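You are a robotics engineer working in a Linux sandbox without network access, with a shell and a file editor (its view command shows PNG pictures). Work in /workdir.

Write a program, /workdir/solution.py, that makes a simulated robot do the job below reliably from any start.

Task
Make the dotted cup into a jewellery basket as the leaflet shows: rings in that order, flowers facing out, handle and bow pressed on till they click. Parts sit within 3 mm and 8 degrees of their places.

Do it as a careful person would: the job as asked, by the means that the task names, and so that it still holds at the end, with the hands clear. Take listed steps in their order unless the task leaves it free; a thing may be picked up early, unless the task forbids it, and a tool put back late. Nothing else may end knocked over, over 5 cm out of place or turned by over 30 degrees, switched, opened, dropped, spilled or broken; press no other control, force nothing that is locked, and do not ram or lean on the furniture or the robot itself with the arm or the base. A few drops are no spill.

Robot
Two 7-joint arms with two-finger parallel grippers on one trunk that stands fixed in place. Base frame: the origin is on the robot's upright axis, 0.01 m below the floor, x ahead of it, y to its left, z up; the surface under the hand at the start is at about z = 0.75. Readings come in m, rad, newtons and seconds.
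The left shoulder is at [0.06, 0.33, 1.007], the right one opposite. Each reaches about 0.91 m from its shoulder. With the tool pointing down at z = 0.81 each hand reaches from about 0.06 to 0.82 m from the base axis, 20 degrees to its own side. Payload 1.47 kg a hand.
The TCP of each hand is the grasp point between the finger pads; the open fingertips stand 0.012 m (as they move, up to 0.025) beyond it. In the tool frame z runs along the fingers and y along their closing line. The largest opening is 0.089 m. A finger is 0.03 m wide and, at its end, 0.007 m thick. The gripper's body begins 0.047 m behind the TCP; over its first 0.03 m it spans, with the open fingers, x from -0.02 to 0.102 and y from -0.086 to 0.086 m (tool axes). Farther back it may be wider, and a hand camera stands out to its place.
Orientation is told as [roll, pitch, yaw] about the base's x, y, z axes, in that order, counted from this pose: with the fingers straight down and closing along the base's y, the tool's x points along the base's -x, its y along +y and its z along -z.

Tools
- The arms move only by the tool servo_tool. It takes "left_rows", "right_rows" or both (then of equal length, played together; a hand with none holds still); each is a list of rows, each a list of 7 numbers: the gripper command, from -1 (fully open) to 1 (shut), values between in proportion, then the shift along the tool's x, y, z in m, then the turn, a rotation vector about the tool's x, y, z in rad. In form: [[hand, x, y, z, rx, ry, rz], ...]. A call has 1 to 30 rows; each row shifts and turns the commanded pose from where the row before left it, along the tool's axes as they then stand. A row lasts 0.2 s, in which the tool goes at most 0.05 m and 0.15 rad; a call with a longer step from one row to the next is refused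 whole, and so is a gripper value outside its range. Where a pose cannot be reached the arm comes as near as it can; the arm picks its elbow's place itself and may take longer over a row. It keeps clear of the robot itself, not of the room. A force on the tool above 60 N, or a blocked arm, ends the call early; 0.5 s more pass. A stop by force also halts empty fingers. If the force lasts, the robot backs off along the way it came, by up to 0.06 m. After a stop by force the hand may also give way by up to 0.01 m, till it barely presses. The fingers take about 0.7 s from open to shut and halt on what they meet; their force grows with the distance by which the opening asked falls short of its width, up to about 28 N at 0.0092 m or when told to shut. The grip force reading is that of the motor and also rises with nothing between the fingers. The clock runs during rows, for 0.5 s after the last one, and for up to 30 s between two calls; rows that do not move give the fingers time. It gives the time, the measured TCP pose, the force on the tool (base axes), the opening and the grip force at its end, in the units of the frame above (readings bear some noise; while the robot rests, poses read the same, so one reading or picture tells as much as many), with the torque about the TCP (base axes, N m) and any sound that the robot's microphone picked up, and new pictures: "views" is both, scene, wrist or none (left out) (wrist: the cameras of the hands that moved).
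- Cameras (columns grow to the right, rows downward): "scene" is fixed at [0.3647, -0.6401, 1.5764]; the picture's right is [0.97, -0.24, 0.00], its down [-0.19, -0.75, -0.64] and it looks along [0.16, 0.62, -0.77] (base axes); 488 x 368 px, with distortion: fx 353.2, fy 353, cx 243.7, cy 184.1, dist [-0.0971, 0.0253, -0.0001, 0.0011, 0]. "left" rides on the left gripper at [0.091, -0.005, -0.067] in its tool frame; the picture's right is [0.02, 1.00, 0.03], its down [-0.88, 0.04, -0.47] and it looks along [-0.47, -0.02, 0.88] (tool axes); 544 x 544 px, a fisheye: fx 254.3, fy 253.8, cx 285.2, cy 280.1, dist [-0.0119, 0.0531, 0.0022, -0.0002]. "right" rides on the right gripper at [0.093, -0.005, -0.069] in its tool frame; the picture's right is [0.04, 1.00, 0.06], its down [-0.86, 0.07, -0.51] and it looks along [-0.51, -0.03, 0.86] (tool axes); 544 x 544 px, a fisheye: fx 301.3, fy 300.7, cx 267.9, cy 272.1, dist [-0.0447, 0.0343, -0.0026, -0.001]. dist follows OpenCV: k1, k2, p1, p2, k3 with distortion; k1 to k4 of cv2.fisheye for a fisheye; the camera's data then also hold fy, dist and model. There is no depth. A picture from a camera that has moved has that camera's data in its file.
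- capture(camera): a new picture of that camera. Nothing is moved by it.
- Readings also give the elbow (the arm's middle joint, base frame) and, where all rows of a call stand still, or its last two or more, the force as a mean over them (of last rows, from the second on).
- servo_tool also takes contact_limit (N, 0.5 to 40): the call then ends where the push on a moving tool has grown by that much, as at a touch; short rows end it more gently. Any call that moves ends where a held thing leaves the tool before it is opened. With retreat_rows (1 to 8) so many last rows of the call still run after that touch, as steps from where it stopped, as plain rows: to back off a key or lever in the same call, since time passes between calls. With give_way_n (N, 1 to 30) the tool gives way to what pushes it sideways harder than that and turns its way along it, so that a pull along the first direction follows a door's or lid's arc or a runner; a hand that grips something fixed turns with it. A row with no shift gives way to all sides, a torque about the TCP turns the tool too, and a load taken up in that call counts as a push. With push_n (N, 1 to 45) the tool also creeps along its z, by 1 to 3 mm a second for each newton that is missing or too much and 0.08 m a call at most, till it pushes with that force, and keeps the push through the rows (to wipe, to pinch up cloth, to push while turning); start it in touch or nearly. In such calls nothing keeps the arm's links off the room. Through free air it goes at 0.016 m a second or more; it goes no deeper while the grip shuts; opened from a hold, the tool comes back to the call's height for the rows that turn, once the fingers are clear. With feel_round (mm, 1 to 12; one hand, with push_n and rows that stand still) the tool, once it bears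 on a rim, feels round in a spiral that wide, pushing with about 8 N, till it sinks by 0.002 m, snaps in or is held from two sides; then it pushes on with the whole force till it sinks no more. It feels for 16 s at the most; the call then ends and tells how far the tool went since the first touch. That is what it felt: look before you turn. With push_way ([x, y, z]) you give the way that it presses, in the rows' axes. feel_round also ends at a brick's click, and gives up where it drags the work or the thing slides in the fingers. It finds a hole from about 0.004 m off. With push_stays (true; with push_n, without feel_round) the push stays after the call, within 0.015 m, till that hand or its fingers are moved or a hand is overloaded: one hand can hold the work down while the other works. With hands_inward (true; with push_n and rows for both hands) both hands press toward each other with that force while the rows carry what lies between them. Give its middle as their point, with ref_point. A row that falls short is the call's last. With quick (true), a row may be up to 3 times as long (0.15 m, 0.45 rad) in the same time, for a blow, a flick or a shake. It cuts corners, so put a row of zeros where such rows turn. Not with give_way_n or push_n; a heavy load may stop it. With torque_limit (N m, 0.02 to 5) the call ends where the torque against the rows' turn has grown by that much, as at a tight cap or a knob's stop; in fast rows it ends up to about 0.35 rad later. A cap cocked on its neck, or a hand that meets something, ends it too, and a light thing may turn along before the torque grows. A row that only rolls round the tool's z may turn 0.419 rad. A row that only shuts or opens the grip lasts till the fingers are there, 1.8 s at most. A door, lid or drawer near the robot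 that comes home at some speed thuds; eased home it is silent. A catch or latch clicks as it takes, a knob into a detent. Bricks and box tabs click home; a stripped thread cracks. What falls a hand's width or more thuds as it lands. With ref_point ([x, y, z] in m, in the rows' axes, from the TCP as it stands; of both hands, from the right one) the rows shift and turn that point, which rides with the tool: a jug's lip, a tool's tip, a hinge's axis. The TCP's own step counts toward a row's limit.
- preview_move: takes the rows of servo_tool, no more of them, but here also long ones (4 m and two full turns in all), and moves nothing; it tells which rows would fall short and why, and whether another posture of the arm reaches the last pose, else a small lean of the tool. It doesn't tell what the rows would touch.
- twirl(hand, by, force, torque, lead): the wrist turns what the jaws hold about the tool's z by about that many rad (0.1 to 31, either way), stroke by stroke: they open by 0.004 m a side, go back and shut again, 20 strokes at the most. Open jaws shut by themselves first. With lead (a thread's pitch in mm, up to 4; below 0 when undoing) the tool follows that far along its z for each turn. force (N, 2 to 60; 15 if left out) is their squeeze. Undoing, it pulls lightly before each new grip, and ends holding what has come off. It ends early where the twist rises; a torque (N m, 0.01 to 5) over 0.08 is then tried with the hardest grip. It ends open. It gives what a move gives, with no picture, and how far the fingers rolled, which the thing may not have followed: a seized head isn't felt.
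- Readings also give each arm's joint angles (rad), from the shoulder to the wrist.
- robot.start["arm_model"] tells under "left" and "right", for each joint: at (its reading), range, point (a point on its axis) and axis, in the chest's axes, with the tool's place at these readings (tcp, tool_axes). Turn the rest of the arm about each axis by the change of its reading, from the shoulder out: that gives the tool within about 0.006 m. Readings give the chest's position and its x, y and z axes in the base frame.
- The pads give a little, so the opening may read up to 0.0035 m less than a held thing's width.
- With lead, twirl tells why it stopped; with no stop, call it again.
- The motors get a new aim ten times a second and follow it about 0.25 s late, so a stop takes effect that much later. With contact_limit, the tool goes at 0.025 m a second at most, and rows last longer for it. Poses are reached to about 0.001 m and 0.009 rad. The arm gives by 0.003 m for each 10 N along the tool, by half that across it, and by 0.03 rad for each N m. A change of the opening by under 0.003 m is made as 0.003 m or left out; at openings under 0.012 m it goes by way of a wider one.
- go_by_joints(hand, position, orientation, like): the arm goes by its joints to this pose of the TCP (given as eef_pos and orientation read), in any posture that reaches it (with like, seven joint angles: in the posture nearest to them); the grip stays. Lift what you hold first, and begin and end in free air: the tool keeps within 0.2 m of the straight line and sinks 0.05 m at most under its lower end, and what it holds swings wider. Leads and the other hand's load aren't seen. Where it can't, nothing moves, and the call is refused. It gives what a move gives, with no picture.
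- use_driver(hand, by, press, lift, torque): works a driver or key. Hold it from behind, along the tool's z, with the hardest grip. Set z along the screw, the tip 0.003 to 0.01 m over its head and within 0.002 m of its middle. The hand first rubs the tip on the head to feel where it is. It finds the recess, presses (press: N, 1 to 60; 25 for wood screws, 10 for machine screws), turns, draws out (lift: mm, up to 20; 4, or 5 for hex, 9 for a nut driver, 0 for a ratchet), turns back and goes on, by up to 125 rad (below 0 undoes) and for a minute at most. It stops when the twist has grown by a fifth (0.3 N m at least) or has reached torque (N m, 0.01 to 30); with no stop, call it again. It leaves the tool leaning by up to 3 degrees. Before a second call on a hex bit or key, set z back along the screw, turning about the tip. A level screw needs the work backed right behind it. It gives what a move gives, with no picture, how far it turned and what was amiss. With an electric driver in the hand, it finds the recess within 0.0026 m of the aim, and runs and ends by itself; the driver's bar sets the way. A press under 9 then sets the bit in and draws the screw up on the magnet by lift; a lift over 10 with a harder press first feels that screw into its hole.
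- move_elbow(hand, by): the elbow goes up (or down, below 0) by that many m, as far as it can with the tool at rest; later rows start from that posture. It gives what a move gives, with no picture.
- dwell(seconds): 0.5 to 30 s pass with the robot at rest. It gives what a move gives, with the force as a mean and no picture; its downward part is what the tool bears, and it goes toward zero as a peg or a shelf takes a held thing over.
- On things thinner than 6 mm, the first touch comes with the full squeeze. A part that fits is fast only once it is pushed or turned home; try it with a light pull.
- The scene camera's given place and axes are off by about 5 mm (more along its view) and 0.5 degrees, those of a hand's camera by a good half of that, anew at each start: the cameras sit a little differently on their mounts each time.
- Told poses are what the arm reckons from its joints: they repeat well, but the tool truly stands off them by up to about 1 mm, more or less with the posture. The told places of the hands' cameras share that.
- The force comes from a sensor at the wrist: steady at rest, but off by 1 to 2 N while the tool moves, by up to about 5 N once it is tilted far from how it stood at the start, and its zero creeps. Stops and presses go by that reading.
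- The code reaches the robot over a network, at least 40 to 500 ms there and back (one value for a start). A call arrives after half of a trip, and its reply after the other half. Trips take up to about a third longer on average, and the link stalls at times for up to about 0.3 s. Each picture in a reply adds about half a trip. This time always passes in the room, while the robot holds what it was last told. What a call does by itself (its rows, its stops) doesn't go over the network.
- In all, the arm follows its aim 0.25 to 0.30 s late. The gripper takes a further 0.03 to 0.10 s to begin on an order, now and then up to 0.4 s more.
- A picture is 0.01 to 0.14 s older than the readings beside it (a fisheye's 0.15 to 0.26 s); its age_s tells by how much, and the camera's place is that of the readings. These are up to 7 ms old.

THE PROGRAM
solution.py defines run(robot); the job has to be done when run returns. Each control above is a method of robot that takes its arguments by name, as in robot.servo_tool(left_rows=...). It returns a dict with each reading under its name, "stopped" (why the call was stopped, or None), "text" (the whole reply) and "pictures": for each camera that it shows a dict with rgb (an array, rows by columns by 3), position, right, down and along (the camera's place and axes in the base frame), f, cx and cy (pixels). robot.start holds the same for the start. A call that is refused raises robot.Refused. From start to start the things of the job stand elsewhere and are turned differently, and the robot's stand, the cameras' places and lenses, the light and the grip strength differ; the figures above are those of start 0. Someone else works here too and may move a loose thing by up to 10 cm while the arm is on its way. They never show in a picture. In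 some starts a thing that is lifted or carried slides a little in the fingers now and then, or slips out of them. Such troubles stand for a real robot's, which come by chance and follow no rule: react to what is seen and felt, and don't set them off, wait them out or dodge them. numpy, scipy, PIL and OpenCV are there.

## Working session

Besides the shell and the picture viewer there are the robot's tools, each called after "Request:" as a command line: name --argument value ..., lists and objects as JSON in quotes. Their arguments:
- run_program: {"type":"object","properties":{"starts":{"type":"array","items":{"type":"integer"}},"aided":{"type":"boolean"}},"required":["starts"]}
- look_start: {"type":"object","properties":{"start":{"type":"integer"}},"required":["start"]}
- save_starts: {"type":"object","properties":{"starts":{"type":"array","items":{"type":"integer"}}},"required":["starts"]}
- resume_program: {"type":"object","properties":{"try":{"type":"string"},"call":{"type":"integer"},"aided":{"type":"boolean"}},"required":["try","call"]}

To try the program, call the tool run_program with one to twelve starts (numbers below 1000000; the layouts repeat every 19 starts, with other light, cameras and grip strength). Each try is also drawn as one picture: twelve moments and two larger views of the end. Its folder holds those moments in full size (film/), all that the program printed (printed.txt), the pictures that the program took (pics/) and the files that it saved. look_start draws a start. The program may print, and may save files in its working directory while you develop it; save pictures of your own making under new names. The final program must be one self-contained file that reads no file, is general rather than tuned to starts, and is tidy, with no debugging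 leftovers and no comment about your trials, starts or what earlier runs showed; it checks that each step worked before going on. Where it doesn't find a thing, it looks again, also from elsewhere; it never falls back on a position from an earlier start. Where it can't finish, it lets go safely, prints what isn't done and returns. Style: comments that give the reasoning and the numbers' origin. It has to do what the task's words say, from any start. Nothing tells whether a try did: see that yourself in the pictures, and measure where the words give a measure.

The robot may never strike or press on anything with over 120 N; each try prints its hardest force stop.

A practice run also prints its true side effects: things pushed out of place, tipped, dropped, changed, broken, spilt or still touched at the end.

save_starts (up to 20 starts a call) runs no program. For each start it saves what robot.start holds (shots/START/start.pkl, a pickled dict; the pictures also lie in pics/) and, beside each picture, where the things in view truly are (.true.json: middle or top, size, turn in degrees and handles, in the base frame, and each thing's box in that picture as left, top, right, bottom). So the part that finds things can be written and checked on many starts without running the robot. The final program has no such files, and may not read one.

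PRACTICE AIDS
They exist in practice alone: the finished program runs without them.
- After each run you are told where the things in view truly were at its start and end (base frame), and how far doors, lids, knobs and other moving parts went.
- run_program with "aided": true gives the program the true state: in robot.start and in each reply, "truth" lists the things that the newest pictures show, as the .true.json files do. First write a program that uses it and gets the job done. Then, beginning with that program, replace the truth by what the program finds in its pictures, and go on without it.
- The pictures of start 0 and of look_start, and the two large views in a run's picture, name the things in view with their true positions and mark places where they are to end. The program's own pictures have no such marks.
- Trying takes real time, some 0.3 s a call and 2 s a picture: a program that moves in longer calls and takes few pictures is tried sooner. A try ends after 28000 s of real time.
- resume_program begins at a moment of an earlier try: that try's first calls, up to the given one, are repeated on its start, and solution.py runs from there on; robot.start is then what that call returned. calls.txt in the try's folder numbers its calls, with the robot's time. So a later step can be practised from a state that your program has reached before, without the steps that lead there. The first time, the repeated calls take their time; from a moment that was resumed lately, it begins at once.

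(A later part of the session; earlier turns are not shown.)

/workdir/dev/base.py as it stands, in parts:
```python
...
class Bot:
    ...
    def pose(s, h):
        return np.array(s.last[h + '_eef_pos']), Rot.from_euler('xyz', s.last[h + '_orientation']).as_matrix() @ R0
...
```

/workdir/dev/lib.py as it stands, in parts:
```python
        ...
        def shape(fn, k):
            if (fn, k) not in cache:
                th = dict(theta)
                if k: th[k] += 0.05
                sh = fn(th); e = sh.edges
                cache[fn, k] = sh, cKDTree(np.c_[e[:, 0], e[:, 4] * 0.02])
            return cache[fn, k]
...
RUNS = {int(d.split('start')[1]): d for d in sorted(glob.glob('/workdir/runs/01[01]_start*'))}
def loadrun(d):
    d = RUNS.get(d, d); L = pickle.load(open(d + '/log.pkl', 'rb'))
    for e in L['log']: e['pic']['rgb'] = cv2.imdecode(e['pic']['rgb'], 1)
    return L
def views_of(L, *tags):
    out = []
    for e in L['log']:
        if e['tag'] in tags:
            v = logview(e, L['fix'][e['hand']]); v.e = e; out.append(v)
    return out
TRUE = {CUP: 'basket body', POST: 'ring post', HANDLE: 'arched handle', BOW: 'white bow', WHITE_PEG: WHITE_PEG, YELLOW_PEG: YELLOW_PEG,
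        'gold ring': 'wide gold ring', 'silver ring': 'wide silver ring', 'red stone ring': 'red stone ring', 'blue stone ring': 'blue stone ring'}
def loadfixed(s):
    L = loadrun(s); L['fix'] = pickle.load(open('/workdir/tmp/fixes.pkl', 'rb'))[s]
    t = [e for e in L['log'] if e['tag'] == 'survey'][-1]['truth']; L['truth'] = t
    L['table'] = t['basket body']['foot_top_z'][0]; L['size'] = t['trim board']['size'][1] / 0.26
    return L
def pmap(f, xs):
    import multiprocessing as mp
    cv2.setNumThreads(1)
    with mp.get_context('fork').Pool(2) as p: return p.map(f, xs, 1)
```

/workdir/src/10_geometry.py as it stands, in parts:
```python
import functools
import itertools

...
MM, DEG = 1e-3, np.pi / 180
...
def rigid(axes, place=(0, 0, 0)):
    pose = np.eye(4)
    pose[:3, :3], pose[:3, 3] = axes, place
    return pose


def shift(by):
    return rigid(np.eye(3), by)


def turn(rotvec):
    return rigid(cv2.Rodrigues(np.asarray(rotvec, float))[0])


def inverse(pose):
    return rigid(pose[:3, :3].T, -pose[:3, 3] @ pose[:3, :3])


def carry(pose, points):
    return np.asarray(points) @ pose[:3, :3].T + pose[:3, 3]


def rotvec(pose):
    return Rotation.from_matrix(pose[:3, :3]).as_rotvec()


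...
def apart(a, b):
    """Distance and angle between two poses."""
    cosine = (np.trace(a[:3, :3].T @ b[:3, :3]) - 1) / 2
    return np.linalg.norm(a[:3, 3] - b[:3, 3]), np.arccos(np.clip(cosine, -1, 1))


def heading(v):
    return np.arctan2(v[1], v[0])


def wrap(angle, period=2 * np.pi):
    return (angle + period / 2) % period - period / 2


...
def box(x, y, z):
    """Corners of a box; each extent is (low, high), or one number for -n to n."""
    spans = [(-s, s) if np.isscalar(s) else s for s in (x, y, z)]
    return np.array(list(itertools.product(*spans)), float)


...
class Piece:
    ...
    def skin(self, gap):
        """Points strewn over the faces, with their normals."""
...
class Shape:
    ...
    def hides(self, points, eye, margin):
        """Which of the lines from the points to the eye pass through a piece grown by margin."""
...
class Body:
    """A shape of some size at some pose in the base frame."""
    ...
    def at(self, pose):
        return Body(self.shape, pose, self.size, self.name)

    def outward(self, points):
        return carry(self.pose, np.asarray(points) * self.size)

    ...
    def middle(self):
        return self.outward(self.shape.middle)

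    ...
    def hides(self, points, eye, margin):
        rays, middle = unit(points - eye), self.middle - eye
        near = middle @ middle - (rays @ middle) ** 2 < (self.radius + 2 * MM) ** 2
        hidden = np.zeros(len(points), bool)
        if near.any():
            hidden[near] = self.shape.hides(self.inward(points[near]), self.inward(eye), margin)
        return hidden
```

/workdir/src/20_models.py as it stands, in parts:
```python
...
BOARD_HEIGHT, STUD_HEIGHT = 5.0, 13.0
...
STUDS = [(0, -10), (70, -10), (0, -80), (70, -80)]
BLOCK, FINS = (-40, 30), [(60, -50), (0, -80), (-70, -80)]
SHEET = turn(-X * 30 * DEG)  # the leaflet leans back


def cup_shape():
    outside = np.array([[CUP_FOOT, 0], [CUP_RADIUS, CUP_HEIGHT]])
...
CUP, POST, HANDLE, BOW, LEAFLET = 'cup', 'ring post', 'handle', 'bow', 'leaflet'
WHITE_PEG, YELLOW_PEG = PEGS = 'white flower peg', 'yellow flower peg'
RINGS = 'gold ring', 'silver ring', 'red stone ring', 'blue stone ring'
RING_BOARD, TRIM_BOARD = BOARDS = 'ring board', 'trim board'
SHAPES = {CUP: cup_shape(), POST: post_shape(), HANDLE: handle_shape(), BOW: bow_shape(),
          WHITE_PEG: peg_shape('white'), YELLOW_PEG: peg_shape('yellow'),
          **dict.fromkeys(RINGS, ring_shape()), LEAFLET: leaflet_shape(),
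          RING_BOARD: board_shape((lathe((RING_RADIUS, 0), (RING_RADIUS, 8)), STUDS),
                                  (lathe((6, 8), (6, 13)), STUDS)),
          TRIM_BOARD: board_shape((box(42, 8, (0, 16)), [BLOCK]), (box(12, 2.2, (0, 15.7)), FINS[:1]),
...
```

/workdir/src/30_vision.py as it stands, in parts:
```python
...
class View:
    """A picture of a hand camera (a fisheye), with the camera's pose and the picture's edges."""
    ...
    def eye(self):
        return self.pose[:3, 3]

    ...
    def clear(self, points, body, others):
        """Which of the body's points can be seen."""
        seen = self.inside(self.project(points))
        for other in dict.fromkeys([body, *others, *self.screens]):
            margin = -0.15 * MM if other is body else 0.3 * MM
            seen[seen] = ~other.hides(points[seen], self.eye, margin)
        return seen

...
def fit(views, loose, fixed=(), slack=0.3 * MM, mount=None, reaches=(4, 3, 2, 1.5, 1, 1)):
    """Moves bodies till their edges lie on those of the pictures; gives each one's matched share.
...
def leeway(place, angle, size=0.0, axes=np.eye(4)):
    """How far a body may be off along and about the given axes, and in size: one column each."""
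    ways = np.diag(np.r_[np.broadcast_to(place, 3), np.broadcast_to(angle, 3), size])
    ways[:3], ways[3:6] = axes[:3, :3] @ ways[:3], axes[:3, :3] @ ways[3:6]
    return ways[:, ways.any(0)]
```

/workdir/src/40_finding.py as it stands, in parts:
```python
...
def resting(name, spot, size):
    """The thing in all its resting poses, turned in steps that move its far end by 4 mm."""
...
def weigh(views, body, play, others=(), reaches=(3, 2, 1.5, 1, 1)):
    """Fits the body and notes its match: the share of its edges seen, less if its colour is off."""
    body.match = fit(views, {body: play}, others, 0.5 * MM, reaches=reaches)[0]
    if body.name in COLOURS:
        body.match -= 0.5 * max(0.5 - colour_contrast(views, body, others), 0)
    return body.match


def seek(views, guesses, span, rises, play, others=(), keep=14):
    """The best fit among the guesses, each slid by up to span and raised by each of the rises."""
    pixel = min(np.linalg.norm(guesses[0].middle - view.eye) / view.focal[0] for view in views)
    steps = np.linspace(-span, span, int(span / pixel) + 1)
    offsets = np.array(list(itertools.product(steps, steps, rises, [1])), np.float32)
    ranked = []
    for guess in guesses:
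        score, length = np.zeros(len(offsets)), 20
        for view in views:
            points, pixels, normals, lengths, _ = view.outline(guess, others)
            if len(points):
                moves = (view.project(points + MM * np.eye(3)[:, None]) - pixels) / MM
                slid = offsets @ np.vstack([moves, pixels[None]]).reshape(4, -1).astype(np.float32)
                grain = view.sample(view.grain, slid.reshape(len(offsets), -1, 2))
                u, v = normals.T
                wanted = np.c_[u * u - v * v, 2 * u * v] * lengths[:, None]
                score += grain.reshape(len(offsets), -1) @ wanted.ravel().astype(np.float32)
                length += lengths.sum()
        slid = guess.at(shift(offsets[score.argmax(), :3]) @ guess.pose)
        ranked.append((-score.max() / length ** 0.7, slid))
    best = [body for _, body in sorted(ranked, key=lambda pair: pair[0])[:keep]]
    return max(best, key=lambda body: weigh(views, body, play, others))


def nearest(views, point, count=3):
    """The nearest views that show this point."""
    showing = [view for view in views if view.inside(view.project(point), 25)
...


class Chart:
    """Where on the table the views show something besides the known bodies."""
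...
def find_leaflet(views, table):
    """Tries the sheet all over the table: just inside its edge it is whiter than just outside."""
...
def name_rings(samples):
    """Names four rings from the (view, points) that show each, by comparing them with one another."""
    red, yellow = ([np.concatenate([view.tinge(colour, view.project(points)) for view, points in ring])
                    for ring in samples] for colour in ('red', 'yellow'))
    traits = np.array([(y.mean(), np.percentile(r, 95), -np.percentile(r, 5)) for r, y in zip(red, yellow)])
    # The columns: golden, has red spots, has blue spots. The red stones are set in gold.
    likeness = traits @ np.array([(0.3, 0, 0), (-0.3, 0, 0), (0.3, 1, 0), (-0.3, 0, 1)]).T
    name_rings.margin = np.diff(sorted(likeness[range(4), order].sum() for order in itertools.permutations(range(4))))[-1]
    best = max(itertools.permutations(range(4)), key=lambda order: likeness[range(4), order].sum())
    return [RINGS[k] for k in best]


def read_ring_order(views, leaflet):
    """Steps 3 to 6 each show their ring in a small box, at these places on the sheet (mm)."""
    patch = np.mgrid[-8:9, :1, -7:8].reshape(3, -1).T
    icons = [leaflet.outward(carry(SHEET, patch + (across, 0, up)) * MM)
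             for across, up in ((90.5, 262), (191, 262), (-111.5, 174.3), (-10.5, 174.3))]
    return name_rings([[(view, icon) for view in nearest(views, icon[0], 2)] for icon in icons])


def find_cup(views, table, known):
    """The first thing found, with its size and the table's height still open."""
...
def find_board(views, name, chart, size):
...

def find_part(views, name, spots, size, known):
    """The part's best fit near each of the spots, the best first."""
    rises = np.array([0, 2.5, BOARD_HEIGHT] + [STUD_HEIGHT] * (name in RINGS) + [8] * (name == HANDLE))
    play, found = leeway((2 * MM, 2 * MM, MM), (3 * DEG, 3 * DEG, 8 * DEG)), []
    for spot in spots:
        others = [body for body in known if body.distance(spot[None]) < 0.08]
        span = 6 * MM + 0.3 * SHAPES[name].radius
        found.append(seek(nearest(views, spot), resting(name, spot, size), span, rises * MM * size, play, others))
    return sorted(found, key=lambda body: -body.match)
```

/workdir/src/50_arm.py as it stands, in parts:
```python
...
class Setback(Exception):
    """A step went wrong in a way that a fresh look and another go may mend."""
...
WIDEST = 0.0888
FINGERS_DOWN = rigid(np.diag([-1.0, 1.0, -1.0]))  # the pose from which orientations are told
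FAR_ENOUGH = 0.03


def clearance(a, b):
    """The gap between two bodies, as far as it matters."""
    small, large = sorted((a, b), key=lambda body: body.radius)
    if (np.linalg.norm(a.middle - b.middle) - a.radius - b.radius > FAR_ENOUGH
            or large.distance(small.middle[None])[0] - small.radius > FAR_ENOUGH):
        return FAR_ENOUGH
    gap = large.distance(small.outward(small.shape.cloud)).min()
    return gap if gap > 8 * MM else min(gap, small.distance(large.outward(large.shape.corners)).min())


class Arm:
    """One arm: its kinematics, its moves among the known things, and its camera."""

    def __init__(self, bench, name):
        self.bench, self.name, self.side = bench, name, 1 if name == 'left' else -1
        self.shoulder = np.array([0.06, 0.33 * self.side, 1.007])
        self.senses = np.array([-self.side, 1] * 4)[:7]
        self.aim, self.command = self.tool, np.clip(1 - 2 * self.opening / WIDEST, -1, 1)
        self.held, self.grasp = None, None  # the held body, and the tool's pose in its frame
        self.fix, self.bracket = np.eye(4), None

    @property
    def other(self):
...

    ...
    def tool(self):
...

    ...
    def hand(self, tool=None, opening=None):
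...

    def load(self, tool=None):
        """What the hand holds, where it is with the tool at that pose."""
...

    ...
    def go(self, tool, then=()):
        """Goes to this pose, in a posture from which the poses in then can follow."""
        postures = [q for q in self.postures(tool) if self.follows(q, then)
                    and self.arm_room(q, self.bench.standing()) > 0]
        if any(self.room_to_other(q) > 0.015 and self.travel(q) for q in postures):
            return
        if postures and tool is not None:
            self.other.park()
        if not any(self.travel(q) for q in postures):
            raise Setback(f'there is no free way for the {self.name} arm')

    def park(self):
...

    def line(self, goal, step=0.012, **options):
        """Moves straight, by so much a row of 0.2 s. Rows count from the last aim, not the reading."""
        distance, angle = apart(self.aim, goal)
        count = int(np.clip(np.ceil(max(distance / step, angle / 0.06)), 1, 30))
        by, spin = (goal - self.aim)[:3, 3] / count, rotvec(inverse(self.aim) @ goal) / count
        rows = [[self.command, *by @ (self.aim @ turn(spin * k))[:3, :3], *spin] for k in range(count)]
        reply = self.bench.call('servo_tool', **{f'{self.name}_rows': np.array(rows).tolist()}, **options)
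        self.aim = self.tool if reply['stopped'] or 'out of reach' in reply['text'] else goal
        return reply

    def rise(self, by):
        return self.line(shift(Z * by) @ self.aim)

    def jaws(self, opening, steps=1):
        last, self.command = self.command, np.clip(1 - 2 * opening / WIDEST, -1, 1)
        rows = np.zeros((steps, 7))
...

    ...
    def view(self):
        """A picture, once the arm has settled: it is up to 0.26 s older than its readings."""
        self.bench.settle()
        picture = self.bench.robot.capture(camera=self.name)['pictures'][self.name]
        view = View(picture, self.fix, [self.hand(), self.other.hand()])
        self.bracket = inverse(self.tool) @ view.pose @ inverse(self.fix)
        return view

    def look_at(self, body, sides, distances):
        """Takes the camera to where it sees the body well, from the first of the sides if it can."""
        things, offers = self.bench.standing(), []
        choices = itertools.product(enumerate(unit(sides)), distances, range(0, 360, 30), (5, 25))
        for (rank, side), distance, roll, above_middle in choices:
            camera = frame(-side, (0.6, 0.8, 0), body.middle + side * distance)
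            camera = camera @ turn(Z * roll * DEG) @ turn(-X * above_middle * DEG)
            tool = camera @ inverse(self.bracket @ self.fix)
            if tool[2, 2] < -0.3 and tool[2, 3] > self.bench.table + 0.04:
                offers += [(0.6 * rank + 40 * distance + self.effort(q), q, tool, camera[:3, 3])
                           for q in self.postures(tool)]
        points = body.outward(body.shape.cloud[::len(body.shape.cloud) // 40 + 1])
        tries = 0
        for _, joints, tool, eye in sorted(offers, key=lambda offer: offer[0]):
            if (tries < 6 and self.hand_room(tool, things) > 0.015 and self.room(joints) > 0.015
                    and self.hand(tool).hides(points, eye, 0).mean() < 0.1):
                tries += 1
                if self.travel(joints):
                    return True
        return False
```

```bash
cd /workdir && python3 - <<'EOF'
p='src/40_finding.py'; s=open(p).read()
s=s.replace("    patch = np.mgrid[-8:9, :1, -7:8].reshape(3, -1).T\n","""    patch = np.array([(7 * np.sin(a), 0, up - 3.5 * np.cos(a))  # the ring's front, with the stones
                      for a in np.linspace(-1.3, 1.3, 21) for up in (-2, -1, 0)])
""")
open(p,'w').write(s)
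EOF
cat > tmp/a.py <<'EOF'
exec(open('/workdir/dev/lib.py').read())
big=pickle.load(open('tmp/big.pkl','rb'))
def one(s):
    L=loadrun(s); vs=views_of(L,'survey'); T=vs[-1].e['truth']; known=[Body(SHAPES[n],p,z,n) for n,p,z in big[s]]; o='%2d '%s
    cup=known[1]; table=cup.pose[2,3]; t0=time.time()
    for n in (POST,HANDLE,*RINGS,BOW,YELLOW_PEG,WHITE_PEG):
        spots=Chart(vs,table,known).spots(SHAPES[n].radius,{POST:10,HANDLE:1}.get(n,5))
        if n==HANDLE: spots.append(known[3].outward(np.r_[BLOCK,0]*MM))
        if n in RINGS: spots+=[p for p in known[2].outward(np.pad(STUDS,((0,0),(0,1)))*MM) if all(np.linalg.norm(b.middle-p)>0.03 for b in known[4:])]
        f=find_part(vs,n,spots,cup.size,known)
        err=lambda b:min(np.linalg.norm(b.middle-T[TRUE[m]]['centre'])/MM for m in (RINGS if n in RINGS else [n]))
        good=[b for b in f if err(b)<8]; bad=[b for b in f if err(b)>=15]
        o+='%s %.2f/%.2f e%.0f| '%(n[:3],good[0].match if good else 0,bad[0].match if bad else 0,err(f[0]))
        known.append(f[0])
    return o+'%.0fs'%(time.time()-t0)
print('\n'.join(pmap(one,sorted(RUNS))))
EOF
python3 tmp/a.py 2>&1 | tail -30
```

```text
 0 rin 0.85/0.45 e2| han 0.86/0.13 e2| gol 0.00/0.45 e864| sil 0.00/0.43 e860| red 0.00/0.64 e865| blu 0.00/0.42 e502| bow 0.70/0.44 e1| yel 0.58/0.31 e1| whi 0.73/0.51 e1| 31s
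 1 rin 0.88/0.46 e2| han 0.83/0.05 e2| gol 0.00/0.40 e878| sil 0.00/0.37 e16| red 0.00/0.37 e433| blu 0.00/0.50 e867| bow 0.63/0.44 e2| yel 0.67/0.18 e1| whi 0.43/0.53 e442| 28s
 2 rin 0.86/0.34 e0| han 0.81/0.02 e1| gol 0.00/0.44 e436| sil 0.00/0.41 e839| red 0.00/0.37 e454| blu 0.00/0.52 e816| bow 0.67/0.48 e0| yel 0.74/0.31 e1| whi 0.00/0.47 e437| 27s
 3 rin 0.85/0.31 e1| han 0.83/-0.02 e2| gol 0.00/0.48 e595| sil 0.00/0.44 e516| red 0.00/0.40 e493| blu 0.00/0.34 e497| bow 0.60/0.33 e1| yel 0.00/0.22 e868| whi 0.00/0.25 e810| 21s
 4 rin 0.89/0.36 e2| han 0.82/0.05 e1| gol 0.00/0.50 e879| sil 0.00/0.46 e19| red 0.00/0.39 e19| blu 0.00/0.38 e413| bow 0.64/0.31 e1| yel 0.73/0.24 e1| whi 0.69/0.49 e3| 29s
 5 rin 0.82/0.25 e3| han 0.84/0.43 e2| gol 0.00/0.52 e410| sil 0.00/0.39 e14| red 0.00/0.39 e855| blu 0.00/0.46 e913| bow 0.79/0.41 e2| yel 0.68/0.32 e3| whi 0.57/0.35 e2| 32s
 6 rin 0.84/0.30 e2| han 0.85/0.01 e2| gol 0.00/0.40 e439| sil 0.00/0.43 e921| red 0.00/0.36 e584| blu 0.00/0.49 e939| bow 0.65/0.47 e3| yel 0.71/0.26 e2| whi 0.00/0.36 e312| 31s
 7 rin 0.82/0.25 e2| han 0.84/0.02 e3| gol 0.00/0.39 e858| sil 0.00/0.47 e914| red 0.00/0.41 e864| blu 0.00/0.45 e896| bow 0.66/0.27 e2| yel 0.68/0.34 e3| whi 0.51/0.47 e2| 29s
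 8 rin 0.87/0.35 e2| han 0.85/0.05 e3| gol 0.00/0.48 e908| sil 0.00/0.42 e12| red 0.00/0.42 e910| blu 0.00/0.56 e960| bow 0.71/0.38 e3| yel 0.70/0.30 e3| whi 0.70/0.51 e3| 31s
 9 rin 0.88/0.27 e1| han 0.76/0.01 e1| gol 0.00/0.49 e439| sil 0.00/0.47 e914| red 0.00/0.35 e586| blu 0.00/0.44 e966| bow 0.64/0.36 e3| yel 0.61/0.26 e2| whi 0.33/0.42 e481| 30s
10 rin 0.85/0.28 e2| han 0.85/0.06 e3| gol 0.00/0.44 e16| sil 0.00/0.44 e339| red 0.00/0.41 e845| blu 0.00/0.47 e899| bow 0.57/0.44 e1| yel 0.46/0.32 e1| whi 0.64/0.48 e1| 25s
11 rin 0.86/0.36 e1| han 0.82/0.04 e0| gol 0.00/0.43 e536| sil 0.00/0.42 e367| red 0.00/0.41 e886| blu 0.00/0.40 e362| bow 0.00/0.41 e534| yel 0.73/0.16 e1| whi 0.00/0.48 e411| 23s
12 rin 0.84/0.39 e2| han 0.84/0.05 e2| gol 0.00/0.39 e370| sil 0.00/0.53 e869| red 0.00/0.37 e344| blu 0.00/0.43 e905| bow 0.00/0.42 e503| yel 0.71/0.24 e3| whi 0.57/0.57 e300| 27s
13 rin 0.90/0.30 e1| han 0.86/0.09 e1| gol 0.00/0.45 e863| sil 0.00/0.43 e16| red 0.00/0.39 e17| blu 0.00/0.39 e386| bow 0.65/0.28 e1| yel 0.58/0.26 e7| whi 0.41/0.48 e385| 24s
14 rin 0.84/0.39 e1| han 0.81/0.05 e2| gol 0.00/0.42 e527| sil 0.00/0.43 e905| red 0.00/0.45 e964| blu 0.00/0.41 e509| bow 0.00/0.45 e452| yel 0.69/0.25 e1| whi 0.55/0.46 e1| 27s
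15 rin 0.45/0.24 e6| han 0.83/0.59 e2| gol 0.00/0.52 e535| sil 0.00/0.41 e368| red 0.00/0.37 e17| blu 0.00/0.37 e370| bow 0.00/0.14 e801| yel 0.49/0.34 e2| whi 0.00/0.26 e10| 27s
16 rin 0.80/0.55 e2| han 0.86/0.09 e2| gol 0.00/0.45 e891| sil 0.00/0.62 e904| red 0.00/0.42 e501| blu 0.00/0.37 e392| bow 0.67/0.38 e1| yel 0.73/0.31 e2| whi 0.71/0.38 e1| 31s
17 rin 0.85/0.42 e2| han 0.84/0.05 e0| gol 0.00/0.41 e571| sil 0.00/0.40 e610| red 0.00/0.39 e18| blu 0.00/0.39 e898| bow 0.62/0.36 e2| yel 0.50/0.30 e1| whi 0.41/0.51 e329| 26s
18 rin 0.85/0.17 e2| han 0.78/-0.03 e1| gol 0.00/0.43 e371| sil 0.00/0.39 e451| red 0.00/0.38 e424| blu 0.00/0.36 e548| bow 0.71/0.36 e1| yel 0.00/0.25 e8| whi 0.65/0.37 e1| 28s
19 rin 0.87/0.39 e3| han 0.87/0.10 e1| gol 0.00/0.45 e15| sil 0.00/0.45 e531| red 0.00/0.43 e503| blu 0.00/0.43 e857| bow 0.69/0.40 e2| yel 0.60/0.19 e1| whi 0.00/0.51 e298| 25s
22 rin 0.86/0.37 e2| han 0.87/-0.00 e0| gol 0.00/0.44 e596| sil 0.00/0.44 e15| red 0.00/0.43 e518| blu 0.00/0.40 e14| bow 0.72/0.19 e6| yel 0.70/0.25 e2| whi 0.00/0.28 e812| 21s
24 rin 0.79/0.35 e1| han 0.82/-0.04 e2| gol 0.00/0.45 e909| sil 0.00/0.43 e412| red 0.00/0.37 e888| blu 0.00/0.40 e422| bow 0.72/0.43 e2| yel 0.00/0.24 e507| whi 0.55/0.32 e2| 26s
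```

```bash
cd /workdir && sed -i 's/view.outline(guess, others)/view.outline(guess)/' src/40_finding.py && sed -i 's/RINGS if n in RINGS else \[n\]))/RINGS if n in RINGS else [n]))/; s/o+=.%s %.2f\/%.2f e%.0f| .%(n\[:3\],good\[0\].match if good else 0,bad\[0\].match if bad else 0,err(f\[0\]))/o+="%s%2d\/%2d%s "%(n[0],good[0].match*100 if good else 0,bad[0].match*100 if bad else 0," E%d"%err(f[0]) if err(f[0])>5 else "")/' tmp/a.py && python3 tmp/a.py 2>&1 | tail -30
```

```text
 0 r84/44 h85/12 g84/44 s83/44 r79/44 b75/44 b65/23 y57/27 w73/50 29s
 1 r88/46 h82/ 5 g85/39 s84/39 r83/39 b83/39 b62/43 y68/24 w42/50 E441 27s
 2 r86/34 h81/ 1 g83/43 s80/43 r79/43 b75/43 b67/43 y74/20 w73/48 26s
 3 r84/30 h83/-2 g81/47 s79/47 r78/47 b72/47 b70/23 E6 y69/22 w62/28 20s
 4 r89/36 h82/ 5 g86/50 s83/50 r78/50 b77/50 b58/30 y73/30 w69/48 24s
 5 r82/25 h84/43 g86/45 s82/45 r77/45 b75/45 b78/40 y66/21 w57/34 28s
 6 r83/30 h85/ 1 g84/40 s78/40 r78/40 b77/40 b64/46 y70/26 w56/36 29s
 7 r81/25 h83/ 2 g81/39 s76/39 r72/39 b71/39 b65/40 y68/30 w51/47 27s
 8 r86/35 h84/ 4 g84/48 s79/48 r78/48 b74/48 b70/44 y69/26 w69/50 29s
 9 r88/26 h75/ 1 g88/48 s87/48 r80/48 b77/48 b64/37 y61/17 w60/37 27s
10 r84/27 h85/ 6 g84/43 s76/43 r75/43 b75/43 b57/43 y67/27 w64/46 27s
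11 r86/36 h81/ 4 g83/43 s82/43 r81/43 b79/43 b67/30 y72/22 w70/48 27s
12 r84/39 h83/ 4 g86/53 s86/53 r85/53 b81/53 b63/27 y71/25 w56/40 28s
13 r89/29 h85/ 9 g90/44 s89/44 r89/44 b88/44 b64/29 y64/26 w41/56 E380 27s
14 r84/38 h80/ 4 g82/41 s81/41 r77/41 b76/41 b64/42 y68/17 w54/49 24s
15 r78/23 h82/10 g78/51 s76/51 r71/51 b67/51 b65/18 y48/25 w60/26 27s
16 r80/54 h86/-11 g82/45 s76/45 r76/45 b63/45 b67/27 y69/28 w72/50 31s
17 r84/41 h83/ 5 g84/41 s83/41 r81/41 b75/41 b61/25 y72/24 w72/49 29s
18 r84/16 h77/-3 g85/43 s84/43 r82/43 b77/43 b55/36 y59/34 w67/37 32s
19 r86/39 h86/ 9 g89/45 s83/45 r78/45 b77/45 b66/36 y60/21 w74/53 29s
22 r85/36 h86/ 0 g93/44 s91/44 r86/44 b80/44 b72/22 E6 y69/25 w67/28 23s
24 r78/34 h81/46 g85/44 s84/44 r79/44 b77/44 b72/42 y64/23 w54/37 30s
```

```bash
cd /workdir && cat > tmp/a.py <<'EOF'
exec(open('/workdir/dev/lib.py').read())
for s in range(19):
    T=loadfixed(s)['truth']; o='%2d '%s
    for n in (CUP,POST,HANDLE,BOW,*PEGS):
        t=T[TRUE[n]]; d=min((np.array(t['centre'][:2])-(0.06,y) for y in (.33,-.33)),key=np.linalg.norm)
        o+='%s %.3f %4d | '%(n[:4],np.linalg.norm(d),wrap(t['yaw']*DEG-heading(d))/DEG)
    print(o,'rings %.3f'%max(min(np.hypot(*(np.array(T[TRUE[n]]['centre'][:2])-(0.06,y))) for y in (.33,-.33)) for n in RINGS), T['basket body']['yaw'])
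EOF
python3 tmp/a.py
```

```text
 0 cup 0.642  -60 | ring 0.669  -84 | hand 0.569 -101 | bow 0.660   26 | whit 0.416 -160 | yell 0.512  -58 |  rings 0.587 -88.0
 1 cup 0.673  -52 | ring 0.719  -85 | hand 0.639 -103 | bow 0.697  132 | whit 0.465   29 | yell 0.534 -127 |  rings 0.631 -78.0
 2 cup 0.672 -107 | ring 0.715   28 | hand 0.607 -117 | bow 0.611  166 | whit 0.452  125 | yell 0.540 -122 |  rings 0.683 -87.0
 3 cup 0.663 -104 | ring 0.787   87 | hand 0.602  -91 | bow 0.506  -71 | whit 0.410  151 | yell 0.573   71 |  rings 0.718 -97.0
 4 cup 0.714 -107 | ring 0.628  -58 | hand 0.564 -115 | bow 0.520   16 | whit 0.368   -2 | yell 0.526  -54 |  rings 0.649 -84.0
 5 cup 0.658  -77 | ring 0.754   41 | hand 0.665 -117 | bow 0.568  161 | whit 0.474   -1 | yell 0.776   34 |  rings 0.640 -96.0
 6 cup 0.690  -34 | ring 0.673  -93 | hand 0.743 -124 | bow 0.648   75 | whit 0.584  134 | yell 0.673   86 |  rings 0.601 -53.0
 7 cup 0.702  -98 | ring 0.695   74 | hand 0.701  -96 | bow 0.605  119 | whit 0.522  -50 | yell 0.661  178 |  rings 0.624 -120.0
 8 cup 0.669  -74 | ring 0.489  -80 | hand 0.625  -78 | bow 0.574  -12 | whit 0.461  127 | yell 0.660  -40 |  rings 0.548 -104.0
 9 cup 0.701  -39 | ring 0.655  112 | hand 0.596  -88 | bow 0.601  -47 | whit 0.476  -25 | yell 0.606  -80 |  rings 0.558 -65.0
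10 cup 0.707  -55 | ring 0.782   65 | hand 0.713 -106 | bow 0.682  -21 | whit 0.516  -37 | yell 0.636  145 |  rings 0.691 -76.0
11 cup 0.700 -125 | ring 0.617 -132 | hand 0.621 -117 | bow 0.577   -8 | whit 0.454  158 | yell 0.555   77 |  rings 0.603 -99.0
12 cup 0.625 -109 | ring 0.747  132 | hand 0.548  -95 | bow 0.540 -123 | whit 0.366   70 | yell 0.534 -154 |  rings 0.644 -89.0
13 cup 0.662  -68 | ring 0.616  -82 | hand 0.613 -104 | bow 0.579 -109 | whit 0.411 -143 | yell 0.718  160 |  rings 0.628 -94.0
14 cup 0.783 -131 | ring 0.655 -125 | hand 0.655  -97 | bow 0.723   48 | whit 0.583  135 | yell 0.623  -82 |  rings 0.686 -108.0
15 cup 0.689 -132 | ring 0.809   27 | hand 0.636  -89 | bow 0.638    4 | whit 0.503   59 | yell 0.717  -54 |  rings 0.764 -130.0
16 cup 0.685 -144 | ring 0.806   41 | hand 0.605  -98 | bow 0.565  -93 | whit 0.460  125 | yell 0.679 -122 |  rings 0.706 -126.0
17 cup 0.612  -38 | ring 0.597  -40 | hand 0.584  -98 | bow 0.508   59 | whit 0.447 -138 | yell 0.589  -16 |  rings 0.527 -62.0
18 cup 0.620  -75 | ring 0.474 -149 | hand 0.670 -112 | bow 0.758 -107 | whit 0.546  -76 | yell 0.600   61 |  rings 0.576 -98.0
```

```bash
cd /workdir && python3 - <<'EOF'
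p='src/20_models.py'; s=open(p).read()
s=s.replace("SHEET = turn(-X * 30 * DEG)  # the leaflet leans back","SHEET = shift(Z * 4) @ turn(-X * 30 * DEG)  # the leaflet leans back")
open(p,'w').write(s)
p='src/40_finding.py'; s=open(p).read()
s=s.replace("    name_rings.margin = np.diff(sorted(likeness[range(4), order].sum() for order in itertools.permutations(range(4))))[-1]\n","")
open(p,'w').write(s)
p='src/50_arm.py'; s=open(p).read()
s=s.replace('''    gap = large.distance(small.outward(small.shape.cloud)).min()
    return gap if gap > 8 * MM else min(gap, small.distance(large.outward(large.shape.corners)).min())
''','''    gap = large.distance(small.outward(small.shape.cloud)).min()
    if not -2 * MM < gap < 8 * MM:
        return gap
    edges = np.vstack([large.shape.corners, large.shape.edges[:, 0]])
    return min(gap, small.distance(large.outward(edges)).min())
''')
s=s.replace('''        self.fix, self.bracket = np.eye(4), None
''','''        # The camera's told pose on the hand, and how far its true pose is found to be from that.
        self.bracket = inverse(self.tool) @ View(bench.readings['pictures'][name]).pose
        self.fix, self.finger_views = np.eye(4), []
''')
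a=s.index("    def line(self"); b=s.index("    def rise(")
s=s[:a]+'''    def line(self, goal, step=0.012, **options):
        """Moves straight, by so much a row of 0.2 s; gives how far short of the goal it was stopped."""
        distance, angle = apart(self.aim, goal)  # rows count from the last aim, not from the reading
        count = int(max(distance / step, angle / 0.06)) + 1
        by, spin = (goal - self.aim)[:3, 3] / count, rotvec(inverse(self.aim) @ goal) / count
        rows = [[self.command, *by @ (self.aim @ turn(spin * k))[:3, :3], *spin] for k in range(count)]
        for batch in np.array_split(rows, (count + 29) // 30):
            reply = self.bench.call('servo_tool', **{f'{self.name}_rows': batch.tolist()}, **options)
            if reply['stopped'] or 'out of reach' in reply['text']:
                self.aim = self.tool
                return apart(self.tool, goal)[0]
        self.aim = goal
        return 0.0

'''+s[b:]
a=s.index("        picture = self.bench.robot.capture"); b=s.index("    def look_at(")
s=s[:a]+'''        picture = self.bench.robot.capture(camera=self.name)['pictures'][self.name]
        return View(picture, self.fix, [self.hand(), self.other.hand()])

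    def fit_mount(self, views, loose, play, **options):
        before = views[0].pose
        shares = fit(views, loose, mount=play, **options)
        self.fix = self.fix @ inverse(before) @ views[0].pose
        return shares[0]

    def sight_fingers(self):
        """The camera sits some mm off its told place; the hand's own fingers show by how much."""
        views = self.finger_views = [self.view()]
        self.fit_mount(views, {}, leeway(5 * MM, 0), slack=0, reaches=(14, 12, 10, 8, 6, 4, 3, 2))
        for opening in (0.05, 0.02):
            self.jaws(opening)
            views.append(self.view())
        self.fit_mount(views, {}, leeway(5 * MM, 0.05 * DEG), slack=0)
        self.jaws(WIDEST)

    def tour(self, offset):
        """Pictures of this arm's half of the table."""
        views = []
        for x, y, z, tilt in STATIONS:
            pose = turn(-Y * tilt * DEG) @ turn(Z * np.pi) @ FINGERS_DOWN
            with contextlib.suppress(Setback):
                self.go(shift(offset + (x, y * self.side, z) - (pose @ self.bracket)[:3, 3]) @ pose)
                if not self.finger_views:
                    self.sight_fingers()
                views.append(self.view())
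        self.park()
        return views

    def close_ups(self, body, *outlooks):
        """Pictures of the body; an outlook is (degrees round from this arm's side, off the vertical)."""
        views, back = [], heading(self.shoulder - body.middle)
        if np.linalg.norm(self.other.tool[:3, 3] - body.middle) < 0.35:
            self.other.park()
        for around, off in outlooks:
            sides = [carry(turn(Z * (back + (around + more) * DEG)) @ turn(Y * lean * DEG), Z)
                     for lean in (off, 25) for more in (0, 30, -30, 60, -60)]
            if self.look_at(body, sides, (0.15, 0.19)):
                views.append(self.view())
        if not views:
            raise Setback(f'the {self.name} hand gets no view of the {body.name}')
        return views

'''+s[b:]
s=s.replace("if postures and tool is not None:","if postures:")
s=s.replace('''FAR_ENOUGH = 0.03
''','''FAR_ENOUGH = 0.03
# Where each camera looks the table over from: x, y to its own side, z, and the tool's outward tilt.
STATIONS = [(0.66, 0.35, 1.05, 28), (0.66, 0.12, 1.05, 25), (0.5, 0.12, 1.15, 65),
            (0.52, 0.14, 1.05, 32), (0.52, 0.4, 1.05, 32)]
''')
s=s.replace('''                    and self.hand(tool).hides(points, eye, 0).mean() < 0.1):''','''                    and self.hand(tool).hides(points, eye, 0).mean() < 0.1):''')
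open(p,'w').write(s)
p='src/10_geometry.py'; s=open(p).read()
s=s.replace("import functools\n","import collections\nimport contextlib\nimport functools\n")
open(p,'w').write(s)
EOF
cat > src/60_bench.py <<'EOF'


# ---------------------------------------------------------------- what stands where

class Bench:
    """The robot, and what it knows of the things before it."""

    def __init__(self, robot):
        self.robot, self.readings, self.settled, self.heard = robot, robot.start, True, ''
        self.table, self.size = 0.75, 1.0  # till the cup has been measured
        self.things, self.heaps = {}, []   # what stands on the table
        self.seated = {}                   # what is in the basket, with its pose in the cup's frame
        self.misses, self.surveys = [], 0  # where a close look did not find what the survey had
        self.arms = self.left, self.right = Arm(self, 'left'), Arm(self, 'right')

    def call(self, control, **arguments):
        try:
            self.readings = getattr(self.robot, control)(**arguments)
        except self.robot.Refused as refusal:
            raise Setback(f'{control} was refused: {refusal}') from None
        self.settled = control == 'dwell'
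        self.heard += self.readings['text']
        return self.readings

    def settle(self):
        if not self.settled:
            self.call('dwell', seconds=0.5)

    @property
    def cup(self):
        return self.things[CUP]

    def in_basket(self, name, pose):
        return Body(SHAPES[name], self.cup.pose @ pose, self.size, name)

    def standing(self, *but):
        bodies = [*self.things.values(), *itertools.starmap(self.in_basket, self.seated.items())]
        return [body for body in bodies if body.name not in but] + self.heaps

    def around(self, body, within=0.06):
        return [other for other in self.standing(body.name)
                if other.distance(body.middle[None])[0] < body.radius + within]

    def nearer_arm(self, body):
        return min(self.arms, key=lambda arm: np.linalg.norm(body.middle - arm.shoulder) + bool(arm.held))

    def under(self, body):
        return np.r_[body.middle[:2], self.table]

    def survey(self):
        """Looks the table over, each time from other places, and finds what is not where it was."""
        offset = carry(turn(Z * 2.4 * self.surveys), (0.04, 0, 0.01)) * bool(self.surveys)
        self.surveys += 1
        for arm in self.arms:
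            arm.park()
        views = [view for arm in self.arms for view in arm.tour(offset)]
        ahead = [view for view in views if view.pose[2, 2] > -0.9]
        held = [arm.held.name for arm in self.arms if arm.held]
        wanted = [name for name in (LEAFLET, CUP, *BOARDS, POST, HANDLE, *RINGS, BOW, YELLOW_PEG, WHITE_PEG)
                  if name not in [*self.seated, *held] and not self.still_there(name, views)]
        for k, name in enumerate(wanted):
            known = self.standing(*wanted[k:], *self.seated if name == CUP else ())
            if name == LEAFLET:
                body = find_leaflet(ahead, self.table)
                self.table = body.pose[2, 3] if body.match > 0.7 and CUP not in self.things else self.table
            elif name == CUP:
                body = self.right_way_round(find_cup(views, self.table, known))
                if CUP not in self.things:
                    self.table, self.size = body.pose[2, 3], body.size
            elif name in BOARDS:
                body = find_board(views, name, Chart(views, self.table, known), self.size)
            else:
                body = self.likeliest(name, views, known)
            if body and body.match > 0.3:
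                self.things[name] = body
            elif name != CUP:
                self.things.pop(name, None)
        self.heaps = Chart(views, self.table, self.standing()[:-len(self.heaps) or None]).heaps()

    def still_there(self, name, views):
        body = self.things.get(name)
        if body is None or name == LEAFLET:
            return body is not None and body.match > 0.7
        trial = body.at(body.pose)
        return body.match > 0 and weigh(nearest(views, body.middle), trial, leeway(MM, DEG), self.around(body)) > 0.45

    def right_way_round(self, cup):
        """The cup looks the same after half a turn: its y stays on the side where it was, at first the far one."""
        far = self.cup.pose[:3, 1] if CUP in self.things else X
        if cup.pose[:3, 1] @ far < 0:
            cup.pose = cup.pose @ turn(Z * np.pi)
        return cup

    def likeliest(self, name, views, known):
        chart = Chart(views, self.table, known)
        spots, heaps = chart.spots(SHAPES[name].radius, 12 if name == POST else 6), chart.heaps()
        board, holders = (RING_BOARD, STUDS) if name in RINGS else (TRIM_BOARD, [BLOCK] * (name == HANDLE))
        if board in self.things:
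            spots = [self.things[board].outward(np.r_[at, 0] * MM) for at in holders] + spots

        def credit(body):
            doubts = [heap.distance(body.middle[None])[0] < 0.01 for heap in heaps]
            doubts += [what == name and np.linalg.norm(where - body.middle) < 0.015 for what, where in self.misses]
            doubts += [4 * (np.linalg.norm(other.middle - body.middle) < 0.012) for other in known if other.name not in BOARDS]
            return body.match - 0.25 * sum(doubts)

        found = []
        for spot in spots:
            found.append(find_part(views, name, spot, self.size, known))
            if credit(found[-1]) > 0.7:
                break
        return max(found, key=credit, default=None)

    def inspect(self, name):
        """Looks at a part closely from three sides, to tell for sure how it lies."""
        if name not in self.things or not self.things[name].match:
            self.survey()
        if name not in self.things:
            raise Setback(f'the {name} is nowhere to be seen')
        body = self.things[name]
        views = self.nearer_arm(body).close_ups(body, (0, 10), (-50, 42), (50, 42))
        for board in self.around(body, 0.02):
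            if board.name in BOARDS:
                fit(views, {board: leeway((2 * MM, 2 * MM, MM), (0, 0, DEG))}, self.around(board, 0), 0.5 * MM)
        if name == CUP:
            found = seek(views, [body.at(body.pose @ turn(Z * k * DEG)) for k in range(-84, 91, 6)], 0.012, [0],
                         leeway(2 * MM, (0, 0, 4 * DEG)), self.around(body))
        else:
            found = find_part(views, name, self.under(body), self.size, self.standing(name))
        if found.match < 0.5:
            self.misses.append((name, body.middle))
            body.match = 0
            raise Setback(f'the {name} is not where it was')
        self.things[name] = found
        return views

    def gauge(self):
        """Close-ups of the cup from all round settle both cameras' mounts, the size and the table's height."""
        cups = []
        for arm in self.arms:
            cup = self.cup.at(self.cup.pose)
            views = arm.close_ups(cup, (0, 50), (90, 45), (180, 40), (-90, 45), (0, 0))
            play = leeway(3 * MM, (0, 0, 4 * DEG), 0.01)
            weigh(views, cup, play, reaches=(8, 6, 4, 3, 2))
            if min(weigh([view], cup.at(cup.pose), leeway(2 * MM, 0)) for view in views) < 0.45:
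                raise Setback('the cup is not where it was')
            cup.match = arm.fit_mount(views + arm.finger_views, {cup: play}, leeway(3 * MM, DEG))
            cups.append(cup)
        self.size, place = np.mean([cup.size for cup in cups]), np.mean([cup.pose[:3, 3] for cup in cups], 0)
        self.things[CUP], self.table = cup, place[2]
        cup.pose = rigid(cup.pose[:3, :3], place)
        for name, body in self.things.items():
            body.size = self.size if name != LEAFLET else 1

    def read_leaflet(self):
        if LEAFLET not in self.things or self.things[LEAFLET].match < 0.7:
            self.survey()
        leaflet, views = self.things[LEAFLET], []
        for pair in (ICONS[:2], ICONS[2:]):
            target = Body(SHAPES[CUP], shift(leaflet.outward(carry(SHEET, np.mean(pair, 0)) * MM)), 0.01, LEAFLET)
            arm, front = self.nearer_arm(target), -leaflet.pose[:3, 1]
            arm.other.park()
            arm.look_at(target, [front + Z * up for up in (0.6, 1, 0.3)], (0.17, 0.22, 0.3))
            views.append(arm.view())
        if weigh(views, leaflet, leeway(4 * MM, DEG), reaches=(8, 6, 4, 3, 2, 1)) < 0.5:
            raise Setback('the leaflet is not where it was')
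        leaflet.match = 1
        return read_ring_order(views, leaflet)

    def tell_rings_apart(self):
        """From straight above they all just glare, so their sides are compared."""
        samples = []
        for name in RINGS:
            views, ring = self.inspect(name), self.things[name]
            sides = ring.outward(ring.shape.skin[np.abs(ring.shape.skin[:, 1, 2]) < 0.5, 0])
            samples.append([(view, sides[view.clear(sides, ring, self.around(ring))]) for view in views[-2:]])
        for ring, name in zip([self.things[name] for name in RINGS], name_rings(samples)):
            self.things[name], ring.name = ring, name
EOF
python3 - <<'EOF'
p='/workdir/src/40_finding.py'; s=open(p).read()
a=s.index("def find_part(")
s=s[:a]+'''def find_part(views, name, spot, size, known):
    """The part's best fit near this spot: on the table, on a board or its edge, or in its holder."""
    rises = np.array([0, 2.5, BOARD_HEIGHT] + [STUD_HEIGHT] * (name in RINGS) + [8] * (name == HANDLE))
    play = leeway((2 * MM, 2 * MM, MM), (3 * DEG, 3 * DEG, 8 * DEG))
    others = [body for body in known if body.distance(spot[None])[0] < 0.08]
    span = 6 * MM + 0.3 * SHAPES[name].radius
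    return seek(nearest(views, spot), resting(name, spot, size), span, rises * MM * size, play, others)
'''
s=s.replace('''    icons = [leaflet.outward(carry(SHEET, patch + (across, 0, up)) * MM)
             for across, up in ((90.5, 262), (191, 262), (-111.5, 174.3), (-10.5, 174.3))]
''','''    icons = [leaflet.outward(carry(SHEET, patch + at) * MM) for at in ICONS]
''').replace('''    """Steps 3 to 6 each show their ring in a small box, at these places on the sheet (mm)."""
''','')
open(p,'w').write(s)
p='/workdir/src/20_models.py'; s=open(p).read()
s=s.replace("# the leaflet leans back\n","""# the leaflet leans back
# Where on the sheet steps 3 to 6 each show their ring in a small box.
ICONS = [(90.5, 0, 262), (191, 0, 262), (-111.5, 0, 174.3), (-10.5, 0, 174.3)]
""")
open(p,'w').write(s)
EOF
```

```text
(no output)
```

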